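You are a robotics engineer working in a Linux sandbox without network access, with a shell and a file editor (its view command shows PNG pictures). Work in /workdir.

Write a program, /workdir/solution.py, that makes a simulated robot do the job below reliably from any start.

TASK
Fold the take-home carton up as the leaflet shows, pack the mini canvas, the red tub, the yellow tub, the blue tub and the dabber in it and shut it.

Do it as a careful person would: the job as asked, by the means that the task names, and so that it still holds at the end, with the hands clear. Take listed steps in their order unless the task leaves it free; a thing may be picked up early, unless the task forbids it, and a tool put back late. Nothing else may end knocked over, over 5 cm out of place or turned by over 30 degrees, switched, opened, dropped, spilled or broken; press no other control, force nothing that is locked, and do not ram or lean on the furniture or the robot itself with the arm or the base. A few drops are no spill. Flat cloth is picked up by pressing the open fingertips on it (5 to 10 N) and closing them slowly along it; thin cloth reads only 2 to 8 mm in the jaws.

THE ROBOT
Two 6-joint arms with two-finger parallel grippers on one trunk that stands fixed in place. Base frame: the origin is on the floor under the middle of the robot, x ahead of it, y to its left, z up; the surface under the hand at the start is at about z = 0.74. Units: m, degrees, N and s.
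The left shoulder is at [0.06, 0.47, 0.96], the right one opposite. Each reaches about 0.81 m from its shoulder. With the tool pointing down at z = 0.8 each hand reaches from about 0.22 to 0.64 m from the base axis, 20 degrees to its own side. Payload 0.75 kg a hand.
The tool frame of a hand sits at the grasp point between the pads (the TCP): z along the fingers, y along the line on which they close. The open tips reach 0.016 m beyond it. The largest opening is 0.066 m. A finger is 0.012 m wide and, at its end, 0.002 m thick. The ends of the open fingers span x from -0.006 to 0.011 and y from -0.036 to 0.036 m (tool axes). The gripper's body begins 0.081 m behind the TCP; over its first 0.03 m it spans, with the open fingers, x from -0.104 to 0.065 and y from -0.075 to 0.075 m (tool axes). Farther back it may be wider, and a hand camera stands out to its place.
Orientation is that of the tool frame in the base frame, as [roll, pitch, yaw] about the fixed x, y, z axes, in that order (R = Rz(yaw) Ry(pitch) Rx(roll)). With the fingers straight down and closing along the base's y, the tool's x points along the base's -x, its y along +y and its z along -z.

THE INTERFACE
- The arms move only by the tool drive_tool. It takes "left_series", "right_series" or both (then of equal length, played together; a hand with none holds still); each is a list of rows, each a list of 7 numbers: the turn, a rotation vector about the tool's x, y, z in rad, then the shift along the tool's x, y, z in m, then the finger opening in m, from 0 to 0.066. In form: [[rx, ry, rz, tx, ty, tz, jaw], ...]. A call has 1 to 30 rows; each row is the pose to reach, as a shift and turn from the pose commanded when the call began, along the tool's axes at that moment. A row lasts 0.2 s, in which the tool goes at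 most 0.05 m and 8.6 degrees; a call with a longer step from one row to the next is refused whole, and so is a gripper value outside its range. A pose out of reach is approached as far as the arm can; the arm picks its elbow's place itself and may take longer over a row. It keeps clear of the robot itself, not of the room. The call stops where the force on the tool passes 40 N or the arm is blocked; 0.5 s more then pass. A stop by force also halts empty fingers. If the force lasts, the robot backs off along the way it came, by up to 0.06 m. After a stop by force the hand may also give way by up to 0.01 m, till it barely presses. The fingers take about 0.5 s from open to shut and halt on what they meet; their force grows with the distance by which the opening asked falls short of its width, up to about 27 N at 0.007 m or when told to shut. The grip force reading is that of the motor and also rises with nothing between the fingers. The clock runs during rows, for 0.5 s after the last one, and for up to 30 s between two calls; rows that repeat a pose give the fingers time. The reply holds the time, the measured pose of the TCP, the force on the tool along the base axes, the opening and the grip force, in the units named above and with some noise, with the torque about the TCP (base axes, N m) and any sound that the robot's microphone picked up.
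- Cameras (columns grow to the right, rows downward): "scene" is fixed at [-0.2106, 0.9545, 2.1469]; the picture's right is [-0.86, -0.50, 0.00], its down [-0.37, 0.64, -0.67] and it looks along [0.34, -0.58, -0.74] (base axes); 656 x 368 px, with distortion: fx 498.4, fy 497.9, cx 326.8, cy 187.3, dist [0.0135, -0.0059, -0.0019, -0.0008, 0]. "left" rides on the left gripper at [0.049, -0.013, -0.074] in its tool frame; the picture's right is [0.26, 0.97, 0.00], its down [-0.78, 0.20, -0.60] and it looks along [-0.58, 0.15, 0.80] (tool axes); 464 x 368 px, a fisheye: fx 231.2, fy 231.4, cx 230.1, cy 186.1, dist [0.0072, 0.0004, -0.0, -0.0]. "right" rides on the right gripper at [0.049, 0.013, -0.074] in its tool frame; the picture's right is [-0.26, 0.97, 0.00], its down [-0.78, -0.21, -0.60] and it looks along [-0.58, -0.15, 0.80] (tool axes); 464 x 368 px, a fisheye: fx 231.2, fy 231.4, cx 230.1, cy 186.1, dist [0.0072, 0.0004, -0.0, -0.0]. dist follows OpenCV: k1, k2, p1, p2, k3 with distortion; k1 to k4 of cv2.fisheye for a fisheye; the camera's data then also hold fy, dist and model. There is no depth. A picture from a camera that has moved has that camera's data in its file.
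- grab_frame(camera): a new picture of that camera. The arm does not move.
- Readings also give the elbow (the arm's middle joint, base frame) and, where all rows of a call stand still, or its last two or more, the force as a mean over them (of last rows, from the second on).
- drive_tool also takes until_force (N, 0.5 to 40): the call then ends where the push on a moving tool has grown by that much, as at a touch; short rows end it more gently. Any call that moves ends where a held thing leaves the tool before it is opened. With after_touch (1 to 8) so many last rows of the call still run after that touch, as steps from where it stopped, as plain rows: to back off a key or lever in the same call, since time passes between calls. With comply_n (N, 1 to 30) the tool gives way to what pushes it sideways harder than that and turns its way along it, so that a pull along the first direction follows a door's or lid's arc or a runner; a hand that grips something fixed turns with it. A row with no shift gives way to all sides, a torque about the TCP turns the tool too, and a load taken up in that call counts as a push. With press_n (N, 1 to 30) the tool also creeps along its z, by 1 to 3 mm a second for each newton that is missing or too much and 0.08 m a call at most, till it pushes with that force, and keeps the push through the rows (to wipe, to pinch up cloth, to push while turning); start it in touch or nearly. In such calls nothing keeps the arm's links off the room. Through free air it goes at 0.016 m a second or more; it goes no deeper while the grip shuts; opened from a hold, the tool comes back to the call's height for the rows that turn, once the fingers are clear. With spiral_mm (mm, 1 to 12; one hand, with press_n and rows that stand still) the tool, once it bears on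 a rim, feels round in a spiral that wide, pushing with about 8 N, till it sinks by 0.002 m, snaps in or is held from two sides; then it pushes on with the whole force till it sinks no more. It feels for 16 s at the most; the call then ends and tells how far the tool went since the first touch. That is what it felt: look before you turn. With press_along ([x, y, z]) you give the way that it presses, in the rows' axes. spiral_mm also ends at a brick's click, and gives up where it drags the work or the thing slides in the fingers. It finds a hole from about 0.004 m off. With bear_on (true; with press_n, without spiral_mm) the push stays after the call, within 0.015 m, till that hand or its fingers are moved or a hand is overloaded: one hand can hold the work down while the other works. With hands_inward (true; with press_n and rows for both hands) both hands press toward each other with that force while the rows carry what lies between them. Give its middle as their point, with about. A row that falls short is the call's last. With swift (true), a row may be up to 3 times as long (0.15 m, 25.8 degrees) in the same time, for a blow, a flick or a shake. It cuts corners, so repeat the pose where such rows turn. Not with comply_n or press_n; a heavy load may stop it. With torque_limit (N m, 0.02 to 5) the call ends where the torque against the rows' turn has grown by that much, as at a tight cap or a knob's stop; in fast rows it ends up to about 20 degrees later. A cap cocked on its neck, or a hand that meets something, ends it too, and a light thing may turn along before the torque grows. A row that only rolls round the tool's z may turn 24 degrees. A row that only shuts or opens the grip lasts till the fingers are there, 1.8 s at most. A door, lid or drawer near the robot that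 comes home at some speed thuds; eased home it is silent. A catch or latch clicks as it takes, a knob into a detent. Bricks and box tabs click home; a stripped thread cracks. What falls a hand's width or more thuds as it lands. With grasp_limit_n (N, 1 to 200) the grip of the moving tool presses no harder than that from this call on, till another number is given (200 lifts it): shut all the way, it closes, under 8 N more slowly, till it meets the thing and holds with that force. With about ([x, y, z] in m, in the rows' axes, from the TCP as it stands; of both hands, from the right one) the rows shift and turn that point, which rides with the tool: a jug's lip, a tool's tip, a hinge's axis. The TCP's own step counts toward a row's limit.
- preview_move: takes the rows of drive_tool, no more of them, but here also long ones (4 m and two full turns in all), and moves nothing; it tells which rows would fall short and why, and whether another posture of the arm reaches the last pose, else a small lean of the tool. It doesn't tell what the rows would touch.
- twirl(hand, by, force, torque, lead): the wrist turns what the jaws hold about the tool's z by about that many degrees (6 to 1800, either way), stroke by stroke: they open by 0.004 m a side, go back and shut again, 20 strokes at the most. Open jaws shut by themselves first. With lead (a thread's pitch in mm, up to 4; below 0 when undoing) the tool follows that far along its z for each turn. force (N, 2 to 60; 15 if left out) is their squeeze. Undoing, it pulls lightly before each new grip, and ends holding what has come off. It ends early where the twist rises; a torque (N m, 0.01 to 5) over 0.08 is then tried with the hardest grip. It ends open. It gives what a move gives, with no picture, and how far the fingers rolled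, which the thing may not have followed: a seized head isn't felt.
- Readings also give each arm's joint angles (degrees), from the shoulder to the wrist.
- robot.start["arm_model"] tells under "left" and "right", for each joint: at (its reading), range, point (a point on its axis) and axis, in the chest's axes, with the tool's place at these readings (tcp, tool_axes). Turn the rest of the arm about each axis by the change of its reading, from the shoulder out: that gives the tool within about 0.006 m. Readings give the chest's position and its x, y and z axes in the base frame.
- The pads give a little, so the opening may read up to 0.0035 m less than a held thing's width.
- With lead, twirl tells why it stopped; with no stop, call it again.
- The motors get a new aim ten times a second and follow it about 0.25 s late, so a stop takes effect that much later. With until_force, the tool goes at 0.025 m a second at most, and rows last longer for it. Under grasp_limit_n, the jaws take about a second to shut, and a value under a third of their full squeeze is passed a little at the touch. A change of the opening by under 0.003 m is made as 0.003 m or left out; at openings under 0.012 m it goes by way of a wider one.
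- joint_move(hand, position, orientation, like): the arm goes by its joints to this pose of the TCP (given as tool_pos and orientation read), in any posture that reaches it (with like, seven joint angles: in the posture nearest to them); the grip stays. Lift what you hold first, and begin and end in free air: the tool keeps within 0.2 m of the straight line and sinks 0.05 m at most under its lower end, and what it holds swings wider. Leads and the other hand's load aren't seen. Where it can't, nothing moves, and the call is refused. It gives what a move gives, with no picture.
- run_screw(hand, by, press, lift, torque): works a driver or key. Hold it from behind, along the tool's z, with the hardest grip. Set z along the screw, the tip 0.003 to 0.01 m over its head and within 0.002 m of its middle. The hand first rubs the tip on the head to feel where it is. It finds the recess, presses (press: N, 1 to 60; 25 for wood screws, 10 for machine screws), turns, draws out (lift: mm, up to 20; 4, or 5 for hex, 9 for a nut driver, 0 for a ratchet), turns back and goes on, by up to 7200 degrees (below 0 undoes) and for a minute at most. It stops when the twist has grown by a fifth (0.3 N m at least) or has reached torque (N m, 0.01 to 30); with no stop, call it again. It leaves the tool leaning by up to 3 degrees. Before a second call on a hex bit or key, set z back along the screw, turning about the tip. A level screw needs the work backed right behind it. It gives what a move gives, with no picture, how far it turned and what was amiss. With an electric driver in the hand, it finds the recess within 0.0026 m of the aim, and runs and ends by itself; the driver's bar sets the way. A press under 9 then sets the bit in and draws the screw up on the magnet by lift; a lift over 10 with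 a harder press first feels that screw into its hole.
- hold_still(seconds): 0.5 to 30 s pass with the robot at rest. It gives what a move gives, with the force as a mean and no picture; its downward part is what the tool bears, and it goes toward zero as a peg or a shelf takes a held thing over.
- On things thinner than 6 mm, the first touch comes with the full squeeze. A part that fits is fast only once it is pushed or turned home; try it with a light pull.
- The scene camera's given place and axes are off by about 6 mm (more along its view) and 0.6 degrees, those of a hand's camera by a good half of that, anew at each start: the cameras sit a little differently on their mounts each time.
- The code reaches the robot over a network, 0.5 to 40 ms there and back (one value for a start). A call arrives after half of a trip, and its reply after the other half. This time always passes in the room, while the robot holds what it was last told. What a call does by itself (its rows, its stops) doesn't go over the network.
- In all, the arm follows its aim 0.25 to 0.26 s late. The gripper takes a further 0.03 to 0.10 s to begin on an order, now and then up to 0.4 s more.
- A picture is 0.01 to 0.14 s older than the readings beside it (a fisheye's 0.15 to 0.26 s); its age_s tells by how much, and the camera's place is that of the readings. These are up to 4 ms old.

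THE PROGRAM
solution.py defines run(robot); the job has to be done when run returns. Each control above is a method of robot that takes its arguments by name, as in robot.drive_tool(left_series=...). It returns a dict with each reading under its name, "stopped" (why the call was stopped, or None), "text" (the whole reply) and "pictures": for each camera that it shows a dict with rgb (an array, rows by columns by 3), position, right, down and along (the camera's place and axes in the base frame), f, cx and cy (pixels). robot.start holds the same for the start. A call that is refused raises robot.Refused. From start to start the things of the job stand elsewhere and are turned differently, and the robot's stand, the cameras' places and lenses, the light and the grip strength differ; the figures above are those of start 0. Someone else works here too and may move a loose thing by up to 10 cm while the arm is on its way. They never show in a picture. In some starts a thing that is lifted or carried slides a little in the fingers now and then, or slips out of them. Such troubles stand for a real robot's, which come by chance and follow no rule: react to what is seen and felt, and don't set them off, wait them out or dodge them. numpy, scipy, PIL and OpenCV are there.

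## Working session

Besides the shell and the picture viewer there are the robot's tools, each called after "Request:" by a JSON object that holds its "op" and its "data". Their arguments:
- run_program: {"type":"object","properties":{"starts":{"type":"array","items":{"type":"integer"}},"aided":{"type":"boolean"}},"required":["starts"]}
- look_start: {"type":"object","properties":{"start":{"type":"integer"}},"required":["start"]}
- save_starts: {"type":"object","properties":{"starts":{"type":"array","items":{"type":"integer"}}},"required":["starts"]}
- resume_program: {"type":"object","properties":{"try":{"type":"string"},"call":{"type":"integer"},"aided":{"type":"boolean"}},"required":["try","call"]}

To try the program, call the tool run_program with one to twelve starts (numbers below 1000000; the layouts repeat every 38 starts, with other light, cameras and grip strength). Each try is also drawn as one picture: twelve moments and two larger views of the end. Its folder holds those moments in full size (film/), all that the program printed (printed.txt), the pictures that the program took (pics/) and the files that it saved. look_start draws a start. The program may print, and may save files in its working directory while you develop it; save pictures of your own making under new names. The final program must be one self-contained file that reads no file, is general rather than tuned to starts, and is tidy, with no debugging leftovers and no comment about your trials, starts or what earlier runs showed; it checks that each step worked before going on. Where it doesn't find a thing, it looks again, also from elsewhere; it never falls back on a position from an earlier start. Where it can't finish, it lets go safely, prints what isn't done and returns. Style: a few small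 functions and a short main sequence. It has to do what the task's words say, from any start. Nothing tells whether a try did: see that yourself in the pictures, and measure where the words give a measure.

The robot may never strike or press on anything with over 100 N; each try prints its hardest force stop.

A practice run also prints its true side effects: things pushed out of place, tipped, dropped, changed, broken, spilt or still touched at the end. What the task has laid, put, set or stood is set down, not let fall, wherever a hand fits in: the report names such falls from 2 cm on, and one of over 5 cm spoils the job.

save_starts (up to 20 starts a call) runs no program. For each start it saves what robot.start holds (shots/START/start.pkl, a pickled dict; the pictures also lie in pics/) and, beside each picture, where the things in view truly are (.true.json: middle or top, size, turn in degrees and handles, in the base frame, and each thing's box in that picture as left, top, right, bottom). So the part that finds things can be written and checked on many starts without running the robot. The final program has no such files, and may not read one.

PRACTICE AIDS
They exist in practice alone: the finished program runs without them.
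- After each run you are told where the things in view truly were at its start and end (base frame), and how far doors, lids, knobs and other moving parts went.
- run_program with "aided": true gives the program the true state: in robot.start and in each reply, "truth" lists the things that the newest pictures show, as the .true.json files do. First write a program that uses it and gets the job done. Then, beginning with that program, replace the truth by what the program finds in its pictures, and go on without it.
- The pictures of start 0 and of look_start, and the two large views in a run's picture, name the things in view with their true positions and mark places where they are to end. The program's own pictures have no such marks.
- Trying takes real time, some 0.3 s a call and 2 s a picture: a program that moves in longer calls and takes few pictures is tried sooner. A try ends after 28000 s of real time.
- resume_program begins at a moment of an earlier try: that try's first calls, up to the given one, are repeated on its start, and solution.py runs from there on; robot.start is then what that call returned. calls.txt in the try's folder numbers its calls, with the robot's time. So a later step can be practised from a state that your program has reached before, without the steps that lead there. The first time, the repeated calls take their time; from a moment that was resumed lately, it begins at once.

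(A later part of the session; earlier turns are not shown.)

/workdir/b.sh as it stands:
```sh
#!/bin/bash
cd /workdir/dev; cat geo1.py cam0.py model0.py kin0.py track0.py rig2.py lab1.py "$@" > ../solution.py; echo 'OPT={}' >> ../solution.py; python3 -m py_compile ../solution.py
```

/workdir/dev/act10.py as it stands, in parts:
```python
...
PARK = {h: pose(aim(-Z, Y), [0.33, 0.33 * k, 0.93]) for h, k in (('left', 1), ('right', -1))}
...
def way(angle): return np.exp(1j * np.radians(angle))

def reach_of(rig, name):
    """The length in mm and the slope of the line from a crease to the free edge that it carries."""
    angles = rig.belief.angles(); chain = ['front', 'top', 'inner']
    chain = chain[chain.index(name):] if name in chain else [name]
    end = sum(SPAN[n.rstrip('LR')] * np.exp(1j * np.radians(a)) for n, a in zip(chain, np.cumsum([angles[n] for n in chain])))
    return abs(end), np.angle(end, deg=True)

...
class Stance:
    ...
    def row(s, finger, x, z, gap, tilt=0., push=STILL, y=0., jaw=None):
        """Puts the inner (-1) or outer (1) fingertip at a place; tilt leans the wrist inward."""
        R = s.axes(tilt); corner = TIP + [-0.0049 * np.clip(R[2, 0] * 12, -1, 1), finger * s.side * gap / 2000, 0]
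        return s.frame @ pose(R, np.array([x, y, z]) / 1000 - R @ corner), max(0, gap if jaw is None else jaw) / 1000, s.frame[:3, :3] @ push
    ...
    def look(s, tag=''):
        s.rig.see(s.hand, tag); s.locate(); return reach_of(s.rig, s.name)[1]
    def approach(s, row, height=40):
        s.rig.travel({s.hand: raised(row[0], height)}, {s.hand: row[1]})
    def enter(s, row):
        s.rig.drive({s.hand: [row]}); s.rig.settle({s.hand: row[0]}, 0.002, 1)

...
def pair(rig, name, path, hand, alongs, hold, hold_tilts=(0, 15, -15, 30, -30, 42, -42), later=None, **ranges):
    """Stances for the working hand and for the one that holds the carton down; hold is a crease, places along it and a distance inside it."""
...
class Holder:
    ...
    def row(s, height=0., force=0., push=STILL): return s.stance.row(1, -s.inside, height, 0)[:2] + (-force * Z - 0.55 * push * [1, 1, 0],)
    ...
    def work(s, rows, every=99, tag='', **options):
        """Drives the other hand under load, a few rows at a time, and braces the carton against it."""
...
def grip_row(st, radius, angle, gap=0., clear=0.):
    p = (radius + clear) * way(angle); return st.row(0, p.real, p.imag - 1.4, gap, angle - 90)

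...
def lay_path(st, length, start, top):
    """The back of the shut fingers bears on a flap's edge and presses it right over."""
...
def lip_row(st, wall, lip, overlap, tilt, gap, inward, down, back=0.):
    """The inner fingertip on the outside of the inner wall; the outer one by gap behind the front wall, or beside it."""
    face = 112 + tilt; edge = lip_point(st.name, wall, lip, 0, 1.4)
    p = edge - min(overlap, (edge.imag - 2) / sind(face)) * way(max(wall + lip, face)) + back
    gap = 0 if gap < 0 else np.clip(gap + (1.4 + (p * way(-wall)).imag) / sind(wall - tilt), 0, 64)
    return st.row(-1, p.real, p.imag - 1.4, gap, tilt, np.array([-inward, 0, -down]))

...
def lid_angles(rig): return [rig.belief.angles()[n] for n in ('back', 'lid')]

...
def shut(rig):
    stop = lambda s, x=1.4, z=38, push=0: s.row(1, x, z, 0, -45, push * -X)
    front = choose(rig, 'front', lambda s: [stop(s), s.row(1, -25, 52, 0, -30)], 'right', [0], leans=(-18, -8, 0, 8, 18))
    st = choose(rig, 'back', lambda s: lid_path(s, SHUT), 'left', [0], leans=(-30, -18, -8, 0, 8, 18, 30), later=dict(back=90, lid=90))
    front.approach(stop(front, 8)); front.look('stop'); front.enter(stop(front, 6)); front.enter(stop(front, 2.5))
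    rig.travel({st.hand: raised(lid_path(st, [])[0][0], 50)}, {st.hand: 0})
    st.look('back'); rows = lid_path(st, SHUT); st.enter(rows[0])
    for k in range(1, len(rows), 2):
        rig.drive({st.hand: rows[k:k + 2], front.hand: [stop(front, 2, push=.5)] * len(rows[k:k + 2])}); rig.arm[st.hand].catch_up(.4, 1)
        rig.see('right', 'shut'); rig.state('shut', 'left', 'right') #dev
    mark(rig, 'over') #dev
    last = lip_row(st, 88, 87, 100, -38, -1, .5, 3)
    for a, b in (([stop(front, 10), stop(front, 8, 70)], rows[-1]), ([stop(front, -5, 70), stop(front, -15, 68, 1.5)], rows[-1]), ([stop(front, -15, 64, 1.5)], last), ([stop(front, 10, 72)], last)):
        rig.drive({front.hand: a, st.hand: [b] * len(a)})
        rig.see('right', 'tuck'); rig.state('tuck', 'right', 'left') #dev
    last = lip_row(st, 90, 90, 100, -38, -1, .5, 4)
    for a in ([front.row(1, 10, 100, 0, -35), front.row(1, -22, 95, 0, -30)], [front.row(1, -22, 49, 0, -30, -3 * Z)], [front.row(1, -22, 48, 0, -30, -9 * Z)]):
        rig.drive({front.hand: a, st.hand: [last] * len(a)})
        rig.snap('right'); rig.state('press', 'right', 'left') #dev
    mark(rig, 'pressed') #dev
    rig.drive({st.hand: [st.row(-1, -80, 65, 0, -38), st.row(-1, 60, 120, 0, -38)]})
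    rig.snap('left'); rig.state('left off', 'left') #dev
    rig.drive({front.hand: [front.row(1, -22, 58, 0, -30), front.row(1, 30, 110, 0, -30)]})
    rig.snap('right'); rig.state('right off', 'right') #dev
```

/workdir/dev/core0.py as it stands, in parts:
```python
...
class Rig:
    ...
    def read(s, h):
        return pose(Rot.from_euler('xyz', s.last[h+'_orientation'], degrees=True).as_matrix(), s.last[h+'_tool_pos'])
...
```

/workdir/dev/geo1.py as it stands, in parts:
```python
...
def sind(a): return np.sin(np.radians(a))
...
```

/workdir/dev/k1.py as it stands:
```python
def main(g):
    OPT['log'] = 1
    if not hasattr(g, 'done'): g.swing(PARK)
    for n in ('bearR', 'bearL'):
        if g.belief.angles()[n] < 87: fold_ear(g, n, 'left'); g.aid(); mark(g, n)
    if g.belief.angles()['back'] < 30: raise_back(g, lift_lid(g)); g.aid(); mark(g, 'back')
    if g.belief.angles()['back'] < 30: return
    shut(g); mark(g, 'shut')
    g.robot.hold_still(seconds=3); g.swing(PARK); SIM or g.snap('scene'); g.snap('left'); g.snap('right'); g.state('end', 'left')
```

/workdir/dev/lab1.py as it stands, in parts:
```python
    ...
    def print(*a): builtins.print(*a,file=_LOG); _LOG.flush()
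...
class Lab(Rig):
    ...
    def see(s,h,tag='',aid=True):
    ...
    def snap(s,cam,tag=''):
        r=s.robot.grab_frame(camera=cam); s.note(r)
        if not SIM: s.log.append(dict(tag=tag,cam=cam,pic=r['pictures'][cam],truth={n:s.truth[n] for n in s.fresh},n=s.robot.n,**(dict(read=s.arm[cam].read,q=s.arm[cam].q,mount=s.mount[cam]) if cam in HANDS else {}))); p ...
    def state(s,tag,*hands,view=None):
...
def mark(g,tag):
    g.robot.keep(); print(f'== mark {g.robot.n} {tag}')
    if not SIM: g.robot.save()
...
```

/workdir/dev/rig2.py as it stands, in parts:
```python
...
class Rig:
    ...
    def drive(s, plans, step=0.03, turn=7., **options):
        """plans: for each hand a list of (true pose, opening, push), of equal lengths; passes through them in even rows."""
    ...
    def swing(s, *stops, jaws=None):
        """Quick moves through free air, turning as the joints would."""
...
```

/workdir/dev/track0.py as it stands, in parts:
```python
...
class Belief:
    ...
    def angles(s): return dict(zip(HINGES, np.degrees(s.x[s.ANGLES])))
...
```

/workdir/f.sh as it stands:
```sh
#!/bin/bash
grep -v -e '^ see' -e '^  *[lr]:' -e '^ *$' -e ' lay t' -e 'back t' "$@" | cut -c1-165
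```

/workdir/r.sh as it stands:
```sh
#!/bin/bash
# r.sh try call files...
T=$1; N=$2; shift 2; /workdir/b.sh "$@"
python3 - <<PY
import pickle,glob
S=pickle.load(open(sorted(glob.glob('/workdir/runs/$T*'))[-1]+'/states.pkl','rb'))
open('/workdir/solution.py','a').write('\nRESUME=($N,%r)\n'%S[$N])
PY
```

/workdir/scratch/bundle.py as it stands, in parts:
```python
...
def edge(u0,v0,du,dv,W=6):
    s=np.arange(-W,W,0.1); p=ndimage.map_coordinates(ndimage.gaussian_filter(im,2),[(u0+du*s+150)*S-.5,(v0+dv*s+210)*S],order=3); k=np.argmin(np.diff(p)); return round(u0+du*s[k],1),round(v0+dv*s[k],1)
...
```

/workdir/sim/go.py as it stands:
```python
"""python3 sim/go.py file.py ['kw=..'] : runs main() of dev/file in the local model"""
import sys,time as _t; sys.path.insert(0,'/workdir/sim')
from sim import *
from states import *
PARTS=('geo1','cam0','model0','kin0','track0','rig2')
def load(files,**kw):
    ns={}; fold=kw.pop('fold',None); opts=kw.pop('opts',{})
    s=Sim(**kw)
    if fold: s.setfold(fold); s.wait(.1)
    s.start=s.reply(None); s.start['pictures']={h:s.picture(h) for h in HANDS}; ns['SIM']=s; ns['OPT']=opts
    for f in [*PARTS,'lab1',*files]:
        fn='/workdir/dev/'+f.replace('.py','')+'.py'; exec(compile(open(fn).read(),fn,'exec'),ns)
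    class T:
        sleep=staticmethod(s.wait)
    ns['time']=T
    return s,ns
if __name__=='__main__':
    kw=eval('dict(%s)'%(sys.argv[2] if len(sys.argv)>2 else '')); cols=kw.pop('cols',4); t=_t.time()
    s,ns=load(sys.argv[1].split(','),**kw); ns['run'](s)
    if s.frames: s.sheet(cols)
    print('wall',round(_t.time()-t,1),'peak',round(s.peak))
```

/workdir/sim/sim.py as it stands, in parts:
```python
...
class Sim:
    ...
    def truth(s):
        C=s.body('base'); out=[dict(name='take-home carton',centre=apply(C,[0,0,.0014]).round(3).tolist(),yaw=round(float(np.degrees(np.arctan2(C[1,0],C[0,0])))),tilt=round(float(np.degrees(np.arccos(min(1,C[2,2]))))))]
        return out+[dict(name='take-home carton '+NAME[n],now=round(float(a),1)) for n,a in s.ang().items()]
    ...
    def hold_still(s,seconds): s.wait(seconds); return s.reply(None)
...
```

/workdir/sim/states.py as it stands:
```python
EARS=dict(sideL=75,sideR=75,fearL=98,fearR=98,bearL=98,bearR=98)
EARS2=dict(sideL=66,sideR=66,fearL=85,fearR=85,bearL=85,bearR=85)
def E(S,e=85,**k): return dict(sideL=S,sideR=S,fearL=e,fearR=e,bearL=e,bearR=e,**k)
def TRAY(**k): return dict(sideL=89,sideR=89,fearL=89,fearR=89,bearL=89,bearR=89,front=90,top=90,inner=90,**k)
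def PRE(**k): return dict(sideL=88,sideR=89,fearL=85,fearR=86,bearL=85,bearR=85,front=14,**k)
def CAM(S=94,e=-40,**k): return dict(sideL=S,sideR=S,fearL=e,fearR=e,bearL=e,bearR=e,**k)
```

View /workdir/scratch/a.png

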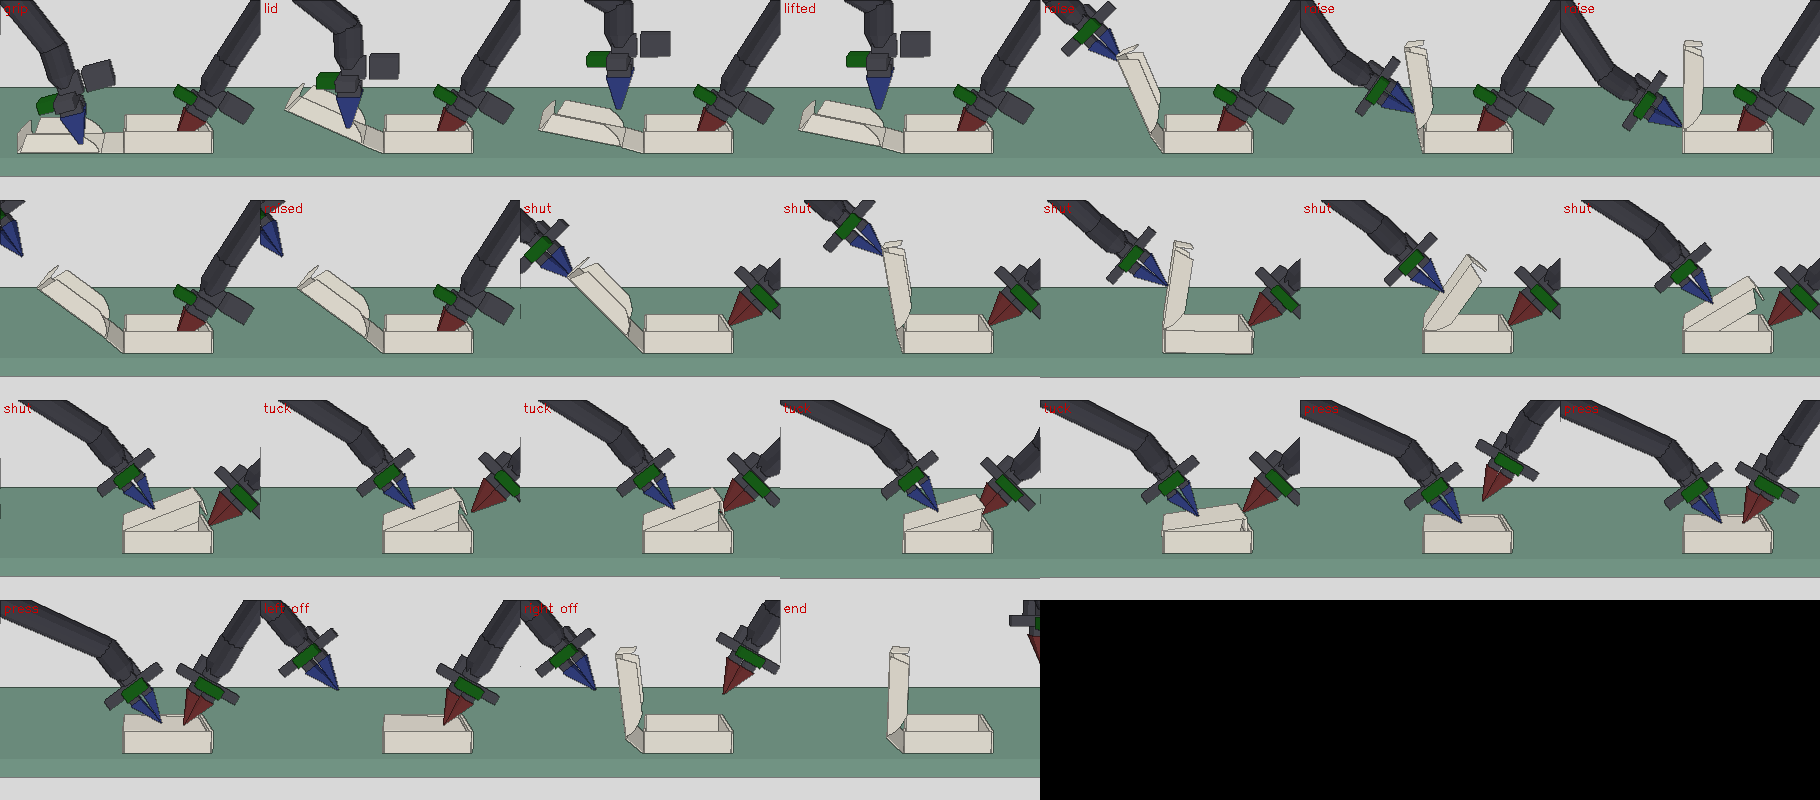

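```bash
cd /workdir; python3 - <<'E'
p='dev/act10.py'; s=open(p).read()
i=s.index("    mark(rig, 'over') #dev"); j=s.index("    mark(rig, 'pressed') #dev")
s=s[:i]+'''    lid = 76; on_lid = lambda lid, down=1.8: lip_row(st, 86, lid, 100, -38, -1, 0, down)
    for _ in range(3):
        short = 165 - sum(lid_angles(rig))
        if short < 1.5: break
        lid += min(short, 5); rig.drive({st.hand: [on_lid(lid)]}); rig.see('right', 'lower')
        rig.state('lower', 'left', 'right') #dev
    mark(rig, 'over') #dev
    for a, b in (([stop(front, 10), stop(front, 8, 70), stop(front, -4, 70), stop(front, -13, 69, .5)], 0), ([stop(front, -12, 60, .5)] * 2, 7), ([stop(front, 10, 66)], 7)):
        rig.drive({front.hand: a, st.hand: [on_lid(lid + b)] * len(a)})
        rig.see('right', 'tuck'); rig.state('tuck', 'right', 'left') #dev
    last = on_lid(lid + 13, 3)
    for a in ([front.row(1, 10, 100, 0, -35), front.row(1, -22, 95, 0, -30)], [front.row(1, -22, 49, 0, -30, -3 * Z)], [front.row(1, -22, 48, 0, -30, -9 * Z)], [front.row(1, -22, 48, 0, -30, -15 * Z)]):
        rig.drive({front.hand: a, st.hand: [last] * len(a)})
        rig.snap('right'); rig.state('press', 'right', 'left') #dev
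'''+s[j:]
open(p,'w').write(s)
E
python3 sim/go.py act10,k1 "C=(.385,-.082,0),off=1,edge=.26,cols=7,mu_f=.6,mu_c=.5,fold=dict(TRAY(),bearL=88,bearR=88,wingL=85,wingR=89,flap=91,back=45),opts=dict(log=1,view=dict(az=180,el=10,width=.5,at=(0,20,80),size=(260,200)))" | grep -v -e '^ see' -e '^ *$'| cut -c1-170 | tail -32
```

```text
#15 shut t=12.8 | l [-2 85 132] e[-2 -1 0] F[-5 8 5] gap 0.0/17 | hold 10 | back=87 lid=9 | [0.385, -0.083, 0.743] 0 1
       l:p>lid[0,-1,0] r:m>front[0,1,0] 
#17 shut t=13.9 | l [-1 47 115] e[0 -1 1] F[-4 8 6] gap 0.0/16 | hold 10 | back=90 lid=33 bearL=90 bearR=90 | [0.386, -0.084, 0.741] 0 0
       l:p>lid[0,-1,-2] r:m>front[0,1,0] 
#19 shut t=15.1 | l [-1 27 89] e[0 -1 0] F[-4 6 6] gap 0.0/17 | hold 10 | lid=56 wingL=87 | [0.386, -0.084, 0.741] 0 0
       l:m>lid[0,0,-2] r:m>front[0,1,0] 
#21 shut t=16.0 | l [-1 22 76] e[0 0 -1] F[-4 6 6] gap 0.0/17 | hold 8 | lid=68 | [0.386, -0.083, 0.741] 0 0
       l:m>lid[0,0,-2] r:m>front[0,1,0] 
#23 lower t=17.0 | l [-0 16 67] e[1 4 -5] F[-4 7 6] gap 0.0/17 | hold 8 | lid=74 | [0.386, -0.083, 0.741] 0 0
       l:m>lid[0,-1,-1] r:m>front[0,1,0] 
== mark 23 over
#25 tuck t=18.7 | r [1 -82 72] e[2 1 1] F[-6 -7 7] gap 0.0/17 | hold 9 | flap=103 | [0.386, -0.084, 0.741] 0 0
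       r:m>flap[0,1,0] 
#27 tuck t=19.8 | r [-0 -72 61] e[4 -2 -2] F[-4 -6 5] gap 0.0/17 | hold 13 | lid=78 flap=128 | [0.39, -0.097, 0.741] -1 0
       r:m>flap[0,2,1] 
#29 tuck t=20.8 | r [-1 -91 69] e[3 0 1] F[6 6 -9] gap 0.0/17 | hold 9 | lid=81 flap=95 | [0.39, -0.097, 0.741] -1 0
#31 press t=22.1 | r [-3 -46 99] e[1 2 2] F[-5 -5 6] gap 0.0/17 | hold 11 | lid=90 flap=91 | [0.39, -0.109, 0.741] -1 0
       inner>flap[0,1,0] lid>bearL[0,0,-3] lid>bearR[0,0,-3] 
#33 press t=23.0 | r [-6 -48 48] e[-1 0 -3] F[-0 -1 6] gap 0.0/17 | hold 9 | | [0.39, -0.109, 0.741] -1 0
       lid>bearL[-1,1,-7] lid>bearR[1,1,-7] 
#35 press t=23.7 | r [-6 -48 48] e[-1 0 -2] F[-1 -2 13] gap 0.0/17 | hold 9 | | [0.39, -0.109, 0.741] -1 0
       r:p>lid[1,2,-8] base>wingL[0,0,4] base>wingR[0,0,4] lid>bearL[-1,0,-7] lid>bearR[1,0,-7] 
#37 press t=24.4 | r [-6 -48 48] e[-1 0 -2] F[-2 -3 20] gap 0.0/18 | hold 9 | | [0.39, -0.109, 0.741] -1 0
       r:p>lid[1,2,-15] base>wingL[0,0,7] base>wingR[0,0,7] lid>bearL[-1,0,-7] lid>bearR[1,0,-7] 
== mark 37 pressed
#39 left off t=26.3 | l [-6 186 122] e[2 3 -1] F[6 -6 -7] gap 0.0/17 | | [0.39, -0.109, 0.741] -1 0
       r:p>lid[1,1,-15] base>wingL[0,0,6] base>wingR[0,0,6] lid>bearL[0,0,-6] lid>bearR[0,0,-6] 
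#41 right off t=27.8 | r [-1 -93 114] e[3 0 2] F[6 6 -8] gap 0.0/17 | back=45 lid=47 | [0.39, -0.116, 0.741] -1 0
== mark 41 shut
#45 end t=32.1 | l [-71 446 174] e[0 1 -0] F[7 -4 -7] gap 0.0/17 | bearL=88 wingL=85 bearR=88 | [0.39, -0.116, 0.741] -1 0
== mark 45 end
wall 17.9 peak 20
```

```bash
cd /workdir; python3 - <<'E'
p='dev/act10.py'; s=open(p).read()
s=s.replace("p = edge - min(overlap, (edge.imag - 2) / sind(face)) * way(max(wall + lip, face)) + back","slope = max(wall + lip, face); p = edge - min(overlap, (edge.imag - 2) / max(sind(slope), 0.01)) * way(slope) + back")
open(p,'w').write(s)
E
python3 sim/go.py act10,k1 "C=(.385,-.082,0),off=1,edge=.26,cols=7,mu_f=.6,mu_c=.5,fold=dict(TRAY(),bearL=88,bearR=88,wingL=85,wingR=89,flap=91,back=45),opts=dict(log=1,view=dict(az=180,el=10,width=.5,at=(0,20,80),size=(260,200)))" | grep -v -e '^ see' -e '^ *$'| cut -c1-170 | tail -24; ./r.sh 032_start8 449 act10.py k1.py
```

```text
       l:m>lid[0,0,-2] r:m>front[0,1,0] 
#25 lower t=17.9 | l [-1 20 65] e[0 1 -1] F[-4 8 7] gap 0.0/17 | hold 8 | lid=77 | [0.386, -0.083, 0.741] 0 0
       l:m>lid[0,0,-2] r:m>front[0,1,0] 
== mark 25 over
#27 tuck t=19.6 | r [1 -83 72] e[2 1 1] F[-6 -6 7] gap 0.0/17 | hold 11 | flap=98 | [0.386, -0.083, 0.741] 0 0
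#29 tuck t=20.8 | r [0 -83 62] e[2 0 -0] F[-4 -5 5] gap 0.0/17 | hold 14 | lid=81 flap=104 | [0.386, -0.083, 0.741] 0 0
       r:m>flap[0,1,1] 
#31 tuck t=21.7 | r [ 1 -105  69] e[3 0 1] F[6 6 -9] gap 0.0/17 | hold 11 | lid=84 flap=93 | [0.386, -0.083, 0.741] 0 0
#33 press t=23.0 | r [-0 -72 99] e[1 2 2] F[-5 -5 6] gap 0.0/17 | hold 11 | back=89 lid=92 flap=91 | [0.386, -0.083, 0.741] 0 0
       lid>bearL[0,0,-4] lid>bearR[0,0,-4] wingL>bearL[0,1,0] 
#35 press t=23.9 | r [-3 -74 48] e[-1 -0 -3] F[-0 -1 5] gap 0.0/17 | hold 10 | | [0.386, -0.083, 0.741] 0 0
       lid>bearL[-1,0,-8] lid>bearR[1,0,-8] 
#37 press t=24.6 | r [-3 -75 47] e[-1 -0 -3] F[-1 -2 12] gap 0.0/17 | hold 10 | | [0.386, -0.082, 0.741] 0 0
       r:p>lid[1,1,-7] base>wingL[0,0,4] base>wingR[0,0,4] lid>bearL[-1,0,-9] lid>bearR[1,0,-9] 
#39 press t=25.3 | r [-3 -75 47] e[-1 -0 -3] F[-2 -2 19] gap 0.0/18 | hold 10 | | [0.386, -0.082, 0.741] 0 0
       r:p>lid[1,1,-14] base>wingL[0,0,8] base>wingR[0,0,8] lid>bearL[-1,0,-9] lid>bearR[1,0,-9] 
== mark 39 pressed
#41 left off t=27.0 | l [1 159 122] e[2 2 -1] F[6 -7 -7] gap 0.0/17 | | [0.386, -0.082, 0.741] 0 0
       r:p>lid[1,1,-15] base>wingL[0,0,8] base>wingR[0,0,7] top>sideL[-1,0,0] top>sideR[1,0,0] lid>bearL[0,0,-8] lid>bearR[0,0,-8] 
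#43 right off t=28.5 | r [ 1 -122 114] e[3 0 2] F[6 6 -8] gap 0.0/17 | back=46 lid=49 bearL=88 bearR=88 | [0.386, -0.087, 0.741] 0 0
== mark 43 shut
#47 end t=32.8 | l [-60 418 174] e[0 1 -0] F[7 -4 -7] gap 0.0/17 | wingL=85 | [0.386, -0.087, 0.741] 0 0
== mark 47 end
wall 19.2 peak 19
```

Request:
{"op": "resume_program", "data": {"try": "032_start8", "call": 449, "aided": true}}

```text
start 8: the program ran to its end; ended at 561 s after 63 calls; force stops 1, the hardest at 40 N; side effects: none; picture: runs/033_start8/film.png
truly, at the start (base frame, m): take-home carton middle [0.376, -0.053, 0.741], turned -5.0 degrees; mini canvas middle [0.491, -0.358, 0.754], turned 94.0 degrees; take-home carton inside top [0.376, -0.051, 0.743], turned -5.0 degrees; red tub middle [0.341, 0.435, 0.756], turned -110.0 degrees; yellow tub middle [0.408, 0.411, 0.756], turned -70.0 degrees; blue tub middle [0.476, 0.386, 0.756], turned -30.0 degrees; dabber middle [0.606, -0.355, 0.754], turned -176.0 degrees; take-home carton front wall middle [0.366, -0.173, 0.741], turned to -0.0 degrees (shut 90.0, open 0.0); take-home carton wall top middle [0.364, -0.201, 0.741], turned to -0.0 degrees (shut 90.0, open 0.0); take-home carton left front ear middle [0.251, -0.165, 0.741], turned to -0.0 degrees (shut 90.0, open 0.0); take-home carton inner wall middle [0.362, -0.227, 0.741], turned to 0.0 degrees (shut 90.0, open 0.0); take-home carton left side middle [0.261, -0.043, 0.741], turned to -0.0 degrees (shut 90.0, open 0.0); take-home carton right front ear middle [0.481, -0.185, 0.741], turned to -0.0 degrees (shut 90.0, open 0.0); take-home carton right side middle [0.492, -0.063, 0.741], turned to 0.0 degrees (shut 90.0, open 0.0); take-home carton left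 lid wing middle [0.291, 0.194, 0.741], turned to 0.0 degrees (shut 90.0, open 0.0); take-home carton lid middle [0.396, 0.182, 0.741], turned to 0.0 degrees (shut 90.0, open 0.0)
truly, at the end (base frame, m): take-home carton middle [0.387, -0.099, 0.741], turned 0.0 degrees; mini canvas middle [0.494, -0.357, 0.754], turned 94.0 degrees; take-home carton inside top [0.387, -0.098, 0.743], turned 0.0 degrees; red tub middle [0.341, 0.435, 0.756], turned -110.0 degrees; yellow tub middle [0.408, 0.411, 0.756], turned -70.0 degrees; blue tub middle [0.476, 0.386, 0.756], turned -30.0 degrees; dabber middle [0.609, -0.354, 0.754], turned -176.0 degrees; take-home carton wall top middle [0.388, -0.193, 0.789], turned to 94.8 degrees (shut 90.0, open 0.0); take-home carton inner wall middle [0.388, -0.189, 0.765], turned to 84.3 degrees (shut 90.0, open 0.0); take-home carton front wall middle [0.388, -0.196, 0.766], turned to 89.4 degrees (shut 90.0, open 0.0); take-home carton left front ear middle [0.325, -0.193, 0.766], turned to 89.6 degrees (shut 90.0, open 0.0); take-home carton lid flap middle [0.386, 0.188, 0.874], turned to 90.9 degrees (shut 90.0, open 0.0); take-home carton left side middle [0.295, -0.1, 0.766], turned to 89.7 degrees (shut 90.0, open 0.0); take-home carton right side middle [0.479, -0.099, 0.766], turned to 89.7 degrees (shut 90.0, open 0.0); take-home carton left back ear middle [0.322, -0.007, 0.766], turned to 91.0 degrees (shut 90.0, open 0.0); take-home carton right back ear middle [0.451, -0.005, 0.766], turned to 87.5 degrees (shut 90.0, open 0.0)
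truly, parts that move: take-home carton front wall turns from 90 (shut) to 0 (open) degrees: -0 at the start, -0 to 92.1 on the way, 89.4 at the end; take-home carton wall top turns from 90 (shut) to 0 (open) degrees: -0 at the start, -0 to 97.6 on the way, 94.8 at the end; take-home carton left front ear turns from 90 (shut) to 0 (open) degrees: -0 at the start, -73.3 to 164.4 on the way, 89.6 at the end; take-home carton inner wall turns from 90 (shut) to 0 (open) degrees: 0 at the start, 0 to 109.1 on the way, 84.3 at the end; take-home carton left side turns from 90 (shut) to 0 (open) degrees: -0 at the start, -0 to 160.9 on the way, 89.7 at the end; take-home carton right front ear turns from 90 (shut) to 0 (open) degrees: -0 at the start, -78.9 to 158.1 on the way, 89.6 at the end; take-home carton right side turns from 90 (shut) to 0 (open) degrees: 0 at the start, 0 to 162.5 on the way, 89.7 at the end; take-home carton left lid wing turns from 90 (shut) to 0 (open) degrees: 0 at the start, 0 to 172 on the way, 84.6 at the end
```

```bash
cd /workdir; ./f.sh runs/033_start8/log.txt | cut -c1-200
```

```text
 stance sideR right along -55.98 lean 0 tilt 0 side -1 score 14.8 comfort 21 room 32
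 stance sideR left along 93.3 lean -42 tilt -15 side 1 score -4.9 comfort 5 room 2 [43, 43, 43, 44, 45, 48] [4, 3, 2, 8, 13, 23] [43, 39, 31, 18, 13, 13] [-33, 57, 6
 stance sideR right along -55.98 lean 0 tilt 0 side 1 score 13.4 comfort 22 room 34
 stance sideR left along 93.3 lean -30 tilt 0 side 1 score 2.1 comfort 10 room 26
 stance sideR right along -55.98 lean 0 tilt 0 side 1 score 13.4 comfort 22 room 34
  bears 8.0 reads [-8. -8. 25.]
#459 bearR t=508.4 | l [76 67 25] e[-3 -0 0] F[-10 11  2] gap 35.2/0 | hold 30 | bearR=134 | [0.39, -0.083, 0.741] 1.0 0
#461 pinch t=510.0 | l [89 58 23] e[-3 0 -1] F[0 -1 1] gap 7.5/24 | hold 25 | bearR=172 | [0.389, -0.083, 0.741] 1.0 0
#464 eared t=511.6 | l [83 111 65] e[-1 1 1] F[7 -7 -4] gap 51.0/0 | | [0.389, -0.083, 0.741] 1.0 0
== mark 465 bearR
 stance sideL right along -55.98 lean 0 tilt 0 side -1 score 14.7 comfort 17 room 34
 stance sideL left along 93.3 lean 18 tilt -15 side -1 score 5.7 comfort 9 room 17
 stance sideL right along -74.64 lean -15 tilt 0 side -1 score 12.6 comfort 14 room 34
  bears 6.9 reads [-4. -6. 25.]
#475 bearL t=523.2 | l [-81 67 18] e[-5 -4 -1] F[-3 10 2] gap 38.0/0 | hold 29 | bearL=142 | [0.381, -0.1, 0.741] 2.0 0
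#477 pinch t=524.2 | l [-85 59 22] e[5 2 -1] F[-2 9 3] gap 18.7/0 | hold 29 | bearL=164 | [0.381, -0.1, 0.741] 2.0 0
#479 pinch t=525.2 | l [-87 59 22] e[2 1 -1] F[-1 7 3] gap 12.0/14 | hold 29 | bearL=172 | [0.381, -0.101, 0.741] 2.0 0
#482 eared t=526.7 | l [-83 115 59] e[-0 4 1] F[3 -8 -4] gap 51.0/0 | | [0.381, -0.101, 0.741] 2.0 0
== mark 483 bearL
 stance sideL right along -30 lean -30 tilt 0 side -1 score 7.2 comfort 19 room 17
 stance wingL left along 190 lean 15 tilt 0 side -1 score 12.9 comfort 15 room 38
 stance sideL right along -30 lean -30 tilt 0 side -1 score 7.2 comfort 19 room 17
  bears 9.6 reads [-9. -6. 23.]
#493 grip t=539.2 | l [-88 188 20] e[0 3 -3] F[2 -2 2] gap 2.2/11 | hold 25 | | [0.384, -0.098, 0.741] 2.0 0
#495 lid t=542.4 | l [-89 166 61] e[-1 -3 4] F[6 -11 -5] gap 2.5/12 | hold 25 | wingL=85 | [0.384, -0.098, 0.741] 2.0 0
#497 t=544.0 | l [-95 149 107] e[-2 1 4] F[0 1 -5] gap 30.5/0 | hold 25 | | [0.384, -0.098, 0.741] 2.0 0
#498 lifted t=544.0 | l [-96 148 107] e[-2 1 4] F[0 1 -5] gap 30.5/0 | | [0.384, -0.098, 0.741] 2.0 0
 stance back left along 0 lean 0 tilt 0 side 1 score 7.9 comfort 23 room 18
#504 raise t=551.7 | l [-12 196 187] e[-3 7 -2] F[-8 6 -1] gap 0.0/26 | hold 25 | lid=11 | [0.387, -0.099, 0.741] 0.0 0
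#506 raise t=553.9 | l [-4 111 69] e[3 -0 -2] F[1 0 3] gap 0.0/26 | hold 24 | back=77 lid=5 | [0.387, -0.099, 0.741] 0.0 0
#508 raise t=555.2 | l [-4 96 48] e[2 -2 13] F[-8 19 15] gap 0.0/26 | hold 22 | back=91 lid=-0 bearL=101 bearR=101 | [0.387, -0.099, 0.741] 0.0 0
#510 t=558.6 | l [-18 331 205] e[-3 4 3] F[1 1 -5] gap 0.0/25 | hold 23 | bearL=91 | [0.387, -0.099, 0.741] 0.0 0
#511 raised t=558.6 | l [-18 331 205] e[-3 4 3] F[1 1 -5] gap 0.0/25 | | [0.387, -0.099, 0.741] 0.0 0
== mark 512 back
== mark 512 end
```

```bash
cd /workdir; sed -i "/< 30: return/d" dev/k1.py; cat dev/k1.py; ./r.sh 032_start8 449 act10.py k1.py
```

```text
def main(g):
    OPT['log'] = 1
    if not hasattr(g, 'done'): g.swing(PARK)
    for n in ('bearR', 'bearL'):
        if g.belief.angles()[n] < 87: fold_ear(g, n, 'left'); g.aid(); mark(g, n)
    if g.belief.angles()['back'] < 30: raise_back(g, lift_lid(g)); g.aid(); mark(g, 'back')
    shut(g); mark(g, 'shut')
    g.robot.hold_still(seconds=3); g.swing(PARK); SIM or g.snap('scene'); g.snap('left'); g.snap('right'); g.state('end', 'left')
```

Request:
{"op": "resume_program", "data": {"try": "032_start8", "call": 449, "aided": true}}

```text
start 8: the program ran to its end; ended at 596 s after 110 calls; force stops 0; side effects: none; picture: runs/034_start8/film.png
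truly, at the start (base frame, m): take-home carton middle [0.376, -0.053, 0.741], turned -5.0 degrees; mini canvas middle [0.491, -0.358, 0.754], turned 94.0 degrees; take-home carton inside top [0.376, -0.051, 0.743], turned -5.0 degrees; red tub middle [0.341, 0.435, 0.756], turned -110.0 degrees; yellow tub middle [0.408, 0.411, 0.756], turned -70.0 degrees; blue tub middle [0.476, 0.386, 0.756], turned -30.0 degrees; dabber middle [0.606, -0.355, 0.754], turned -176.0 degrees; take-home carton front wall middle [0.366, -0.173, 0.741], turned to -0.0 degrees (shut 90.0, open 0.0); take-home carton wall top middle [0.364, -0.201, 0.741], turned to -0.0 degrees (shut 90.0, open 0.0); take-home carton left front ear middle [0.251, -0.165, 0.741], turned to -0.0 degrees (shut 90.0, open 0.0); take-home carton inner wall middle [0.362, -0.227, 0.741], turned to 0.0 degrees (shut 90.0, open 0.0); take-home carton left side middle [0.261, -0.043, 0.741], turned to -0.0 degrees (shut 90.0, open 0.0); take-home carton right front ear middle [0.481, -0.185, 0.741], turned to -0.0 degrees (shut 90.0, open 0.0); take-home carton right side middle [0.492, -0.063, 0.741], turned to 0.0 degrees (shut 90.0, open 0.0); take-home carton left lid wing middle [0.291, 0.194, 0.741], turned to 0.0 degrees (shut 90.0, open 0.0); take-home carton lid middle [0.396, 0.182, 0.741], turned to 0.0 degrees (shut 90.0, open 0.0)
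truly, at the end (base frame, m): take-home carton middle [0.385, -0.098, 0.741], turned 1.0 degrees; mini canvas middle [0.494, -0.357, 0.754], turned 94.0 degrees; take-home carton inside top [0.385, -0.096, 0.743], turned 1.0 degrees; red tub middle [0.341, 0.435, 0.756], turned -110.0 degrees; yellow tub middle [0.408, 0.411, 0.756], turned -70.0 degrees; blue tub middle [0.476, 0.386, 0.756], turned -30.0 degrees; dabber middle [0.609, -0.354, 0.754], turned -176.0 degrees; take-home carton wall top middle [0.387, -0.191, 0.789], turned to 94.8 degrees (shut 90.0, open 0.0); take-home carton front wall middle [0.387, -0.194, 0.766], turned to 89.4 degrees (shut 90.0, open 0.0); take-home carton inner wall middle [0.386, -0.187, 0.765], turned to 84.3 degrees (shut 90.0, open 0.0); tub board middle [0.419, 0.415, 0.749], turned -110.0 degrees; canvas board middle [0.554, -0.353, 0.749], turned 94.0 degrees; take-home carton left side middle [0.293, -0.099, 0.766], turned to 89.7 degrees (shut 90.0, open 0.0); take-home carton lid flap middle [0.384, -0.04, 0.949], turned to 91.1 degrees (shut 90.0, open 0.0); take-home carton right side middle [0.477, -0.096, 0.766], turned to 89.7 degrees (shut 90.0, open 0.0); take-home carton left lid wing middle [0.296, -0.016, 0.865], turned to 87.8 degrees (shut 90.0, open 0.0)
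truly, parts that move: take-home carton front wall turns from 90 (shut) to 0 (open) degrees: -0 at the start, -0 to 89.5 on the way, 89.4 at the end; take-home carton wall top turns from 90 (shut) to 0 (open) degrees: -0 at the start, -0 to 94.8 on the way, 94.8 at the end; take-home carton left front ear turns from 90 (shut) to 0 (open) degrees: -0 at the start, -0 to 89.6 on the way, 89.6 at the end; take-home carton inner wall turns from 90 (shut) to 0 (open) degrees: 0 at the start, 0 to 84.4 on the way, 84.3 at the end; take-home carton left side turns from 90 (shut) to 0 (open) degrees: -0 at the start, -0 to 90.2 on the way, 89.7 at the end; take-home carton right front ear turns from 90 (shut) to 0 (open) degrees: -0 at the start, -0 to 89.6 on the way, 89.6 at the end; take-home carton right side turns from 90 (shut) to 0 (open) degrees: 0 at the start, 0 to 89.9 on the way, 89.7 at the end; take-home carton left lid wing turns from 90 (shut) to 0 (open) degrees: 0 at the start, 0 to 87.8 on the way, 87.8 at the end
```

```bash
cd /workdir; cat runs/034_start8/log.txt | awk '/ back$/{f=1} f' | cut -c1-200
```

```text
== mark 512 back
 stance front right along 0 lean 0 tilt 0 side -1 score 13.7 comfort 24 room 55
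 stance back left along 0 lean 0 tilt 0 side 1 score 12.4 comfort 22 room 26
 see right stop 0.21 err [ 2.   2.6 -0.2] [2.7 3.  5.5]
 see left back 0.06 err [ 1.1 -3.3 -5. ] [-5.5 -3.  -4.1]
 see right shut 0.64 err [ 2.3  2.4 -0.5] [3.3 3.6 5.8]
#524 shut t=569.4 | l [-3 250 145] e[-3 1 0] F[-2 0 -6] gap 0.0/26 | hold 4 | back=46 | [0.389, -0.096, 0.741] 1.0 0
 see right shut 0.74 err [ 2.3  2.5 -0.5] [3.9 3.8 5.3]
#526 shut t=571.3 | l [-3 135 195] e[-0 0 -3] F[-7 6 1] gap 0.0/25 | hold 5 | back=76 lid=5 | [0.39, -0.096, 0.742] 0.0 0
 see right shut 0.67 err [ 2.2  2.4 -0.6] [4.  3.9 5. ]
#528 shut t=573.1 | l [-3 85 130] e[-1 -1 -2] F[-7 8 2] gap 0.0/26 | hold 9 | back=90 lid=8 | [0.39, -0.096, 0.742] 0.0 0
 see right shut 0.37 err [ 2.2  2.5 -0.6] [4.  3.9 5. ]
#530 shut t=574.4 | l [4 49 111] e[3 3 -3] F[-5 9 2] gap 0.0/26 | hold 8 | lid=38 | [0.388, -0.096, 0.741] 1.0 0
 see right shut 0.06 err [ 2.2  2.5 -0.6] [4.  3.9 5. ]
#532 shut t=575.9 | l [4 29 87] e[4 3 -1] F[-6 8 3] gap 0.0/26 | hold 7 | lid=62 wingL=88 | [0.389, -0.096, 0.741] 1.0 0
 see right shut 0.05 err [ 2.2  2.5 -0.6] [4.  3.9 5. ]
#534 shut t=577.0 | l [3 25 74] e[3 3 -2] F[-6 8 3] gap 0.0/26 | hold 7 | lid=72 | [0.389, -0.096, 0.741] 1.0 0
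 see right lower 0.00 err [ 2.2  2.5 -0.6] [4.  3.9 5. ]
#536 lower t=578.3 | l [3 23 69] e[3 2 -3] F[-7 10 4] gap 0.0/26 | hold 6 | lid=76 | [0.389, -0.096, 0.741] 1.0 0
== mark 536 over
 see right tuck 0.05 err [ 2.   2.6 -0.4] [3.3 3.4 4.7]
#538 tuck t=580.2 | r [-2 -86 70] e[-0 0 -1] F[-5 -4 3] gap 0.0/8 | hold 10 | flap=102 | [0.389, -0.096, 0.741] 1.0 0
 see right tuck 0.08 err [ 2.1  2.6 -0.5] [3.5 3.6 4.7]
#540 tuck t=581.5 | r [-2 -86 61] e[-0 1 -2] F[-3 -2 4] gap 0.0/9 | hold 14 | lid=80 flap=107 | [0.389, -0.096, 0.741] 1.0 0
 see right tuck 0.14 err [ 2.1  2.6 -0.5] [3.5 3.5 5. ]
#542 tuck t=582.7 | r [-4 -110  69] e[-2 -1 0] F[6 2 -6] gap 0.0/9 | hold 11 | flap=95 | [0.389, -0.096, 0.741] 1.0 0
#544 press t=584.4 | r [0 -80 94] e[-1 -2 -3] F[-6 -4 1] gap 0.0/9 | hold 12 | lid=92 flap=91 | [0.387, -0.095, 0.741] 1.0 0
#546 press t=585.4 | r [-3 -79 46] e[-3 -2 -6] F[1 -1 6] gap 0.0/9 | hold 11 | | [0.387, -0.096, 0.741] 1.0 0
#548 press t=586.3 | r [-2 -79 45] e[-3 -1 -6] F[-2 -2 15] gap 0.0/8 | hold 10 | | [0.387, -0.096, 0.741] 1.0 0
#550 press t=587.1 | r [-2 -78 45] e[-3 -1 -6] F[-1 -2 22] gap 0.0/9 | hold 10 | | [0.387, -0.096, 0.741] 1.0 0
== mark 550 pressed
#552 left off t=589.0 | l [2 155 128] e[0 -2 5] F[7 -6 -2] gap 0.0/25 | | [0.387, -0.096, 0.741] 1.0 0
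#554 right off t=590.7 | r [-1 -128 114] e[-2 0 2] F[6 3 -4] gap 0.0/9 | back=51 lid=55 bearL=88 bearR=89 | [0.385, -0.098, 0.741] 1.0 0
== mark 554 shut
#559 end t=595.6 | l [-55 430 176] e[-4 1 3] F[5 -3 -0] gap 0.0/26 | | [0.385, -0.098, 0.741] 1.0 0
== mark 559 end
```

```bash
cd /workdir; cat > dev/k2.py <<'E'
def main(g):
    g.swing(PARK)
    def path(st):
        angle = g.belief.angles()['wingL']; return [grip_row(st, 24, angle, 30)]
    name, hand, alongs, hold, top = 'wingL', 'left', [255, 270, 235], ('wingL', [180, 200, 160], 100), 170
    length, start = reach_of(g, name)
    st, holder = pair(g, name, lambda s: lay_path(s, length, 50, top)[1], hand, alongs, hold, tilts=(-10, 0))
    st.approach(lay_path(st, length, start, top)[0][0], 5); first, over, back = lay_path(st, length, st.look('lay'), top); st.enter(first[1])
    for wait in (0, 5, 25):
        holder.work(over, 99); g.snap(hand); print('over', g.truth[name]['now'])
        if wait: g.robot.hold_still(seconds=wait); g.snap(hand); print('held', wait, g.truth[name]['now'])
        holder.work(back[:2] + first[::-1]); g.snap(hand); print('rest', g.truth[name]['now'])
        g.robot.hold_still(seconds=3); g.snap(hand); print('later', g.truth[name]['now'])
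        holder.work(first)
E
./r.sh 032_start8 449 act10.py k2.py
```

```text
(no output)
```

Request:
{"op": "resume_program", "data": {"try": "032_start8", "call": 449, "aided": true}}

```text
start 8: the program ran to its end; ended at 566 s after 35 calls; force stops 0; side effects: th box lid is still touched; picture: runs/035_start8/film.png
truly, at the start (base frame, m): take-home carton middle [0.376, -0.053, 0.741], turned -5.0 degrees; mini canvas middle [0.491, -0.358, 0.754], turned 94.0 degrees; take-home carton inside top [0.376, -0.051, 0.743], turned -5.0 degrees; red tub middle [0.341, 0.435, 0.756], turned -110.0 degrees; yellow tub middle [0.408, 0.411, 0.756], turned -70.0 degrees; blue tub middle [0.476, 0.386, 0.756], turned -30.0 degrees; dabber middle [0.606, -0.355, 0.754], turned -176.0 degrees; take-home carton front wall middle [0.366, -0.173, 0.741], turned to -0.0 degrees (shut 90.0, open 0.0); take-home carton wall top middle [0.364, -0.201, 0.741], turned to -0.0 degrees (shut 90.0, open 0.0); take-home carton left front ear middle [0.251, -0.165, 0.741], turned to -0.0 degrees (shut 90.0, open 0.0); take-home carton inner wall middle [0.362, -0.227, 0.741], turned to 0.0 degrees (shut 90.0, open 0.0); take-home carton left side middle [0.261, -0.043, 0.741], turned to -0.0 degrees (shut 90.0, open 0.0); take-home carton right front ear middle [0.481, -0.185, 0.741], turned to -0.0 degrees (shut 90.0, open 0.0); take-home carton right side middle [0.492, -0.063, 0.741], turned to 0.0 degrees (shut 90.0, open 0.0); take-home carton left lid wing middle [0.291, 0.194, 0.741], turned to 0.0 degrees (shut 90.0, open 0.0); take-home carton lid middle [0.396, 0.182, 0.741], turned to 0.0 degrees (shut 90.0, open 0.0)
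truly, at the end (base frame, m): take-home carton middle [0.386, -0.077, 0.742], turned -1.0 degrees; mini canvas middle [0.494, -0.357, 0.754], turned 94.0 degrees; take-home carton inside top [0.386, -0.075, 0.743], turned -1.0 degrees; red tub middle [0.341, 0.435, 0.756], turned -110.0 degrees; yellow tub middle [0.408, 0.411, 0.756], turned -70.0 degrees; blue tub middle [0.476, 0.386, 0.756], turned -30.0 degrees; dabber middle [0.609, -0.354, 0.754], turned -176.0 degrees; take-home carton back wall middle [0.387, 0.044, 0.741], turned to -0.1 degrees (shut 90.0, open 0.0); take-home carton left lid wing middle [0.306, 0.163, 0.76], turned to 103.6 degrees (shut 90.0, open 0.0); take-home carton right back ear middle [0.452, 0.021, 0.766], turned to 77.6 degrees (shut 90.0, open 0.0); take-home carton lid middle [0.389, 0.159, 0.741], turned to 0.1 degrees (shut 90.0, open 0.0); take-home carton left back ear middle [0.323, 0.02, 0.765], turned to 82.0 degrees (shut 90.0, open 0.0); take-home carton right lid wing middle [0.476, 0.161, 0.76], turned to 89.8 degrees (shut 90.0, open 0.0); take-home carton lid flap middle [0.39, 0.25, 0.761], turned to 91.0 degrees (shut 90.0, open 0.0); take-home carton right side middle [0.478, -0.078, 0.766], turned to 89.8 degrees (shut 90.0, open 0.0); take-home carton left side middle [0.295, -0.076, 0.766], turned to 90.2 degrees (shut 90.0, open 0.0)
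truly, parts that move: take-home carton front wall turns from 90 (shut) to 0 (open) degrees: -0 at the start, -0 to 89.4 on the way, 89.4 at the end; take-home carton wall top turns from 90 (shut) to 0 (open) degrees: -0 at the start, -0 to 94.8 on the way, 94.8 at the end; take-home carton left front ear turns from 90 (shut) to 0 (open) degrees: -0 at the start, -0 to 89.6 on the way, 89.6 at the end; take-home carton inner wall turns from 90 (shut) to 0 (open) degrees: 0 at the start, 0 to 84.4 on the way, 84.4 at the end; take-home carton left side turns from 90 (shut) to 0 (open) degrees: -0 at the start, -0 to 90.2 on the way, 90.2 at the end; take-home carton right front ear turns from 90 (shut) to 0 (open) degrees: -0 at the start, -0 to 89.6 on the way, 89.6 at the end; take-home carton right side turns from 90 (shut) to 0 (open) degrees: 0 at the start, 0 to 89.8 on the way, 89.8 at the end; take-home carton left lid wing turns from 90 (shut) to 0 (open) degrees: 0 at the start, 0 to 172 on the way, 103.6 at the end
```

```bash
cd /workdir; ./f.sh runs/035_start8/log.txt
```

```text
 stance wingL right along 160 lean -30 tilt 0 side -1 score 8.9 comfort 12 room 26
 stance wingL left along 270 lean 8 tilt 0 side 1 score 9.7 comfort 17 room 29
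 stance wingL right along 160 lean -30 tilt 0 side -1 score 8.9 comfort 12 room 26
  bears 12.8 reads [-4. -5. 27.]
over 172.0
rest 93.4
later 93.3
over 172.0
held 5 172.0
rest 102.4
later 102.4
over 172.0
held 25 172.0
rest 103.6
later 103.6
== mark 484 end
```

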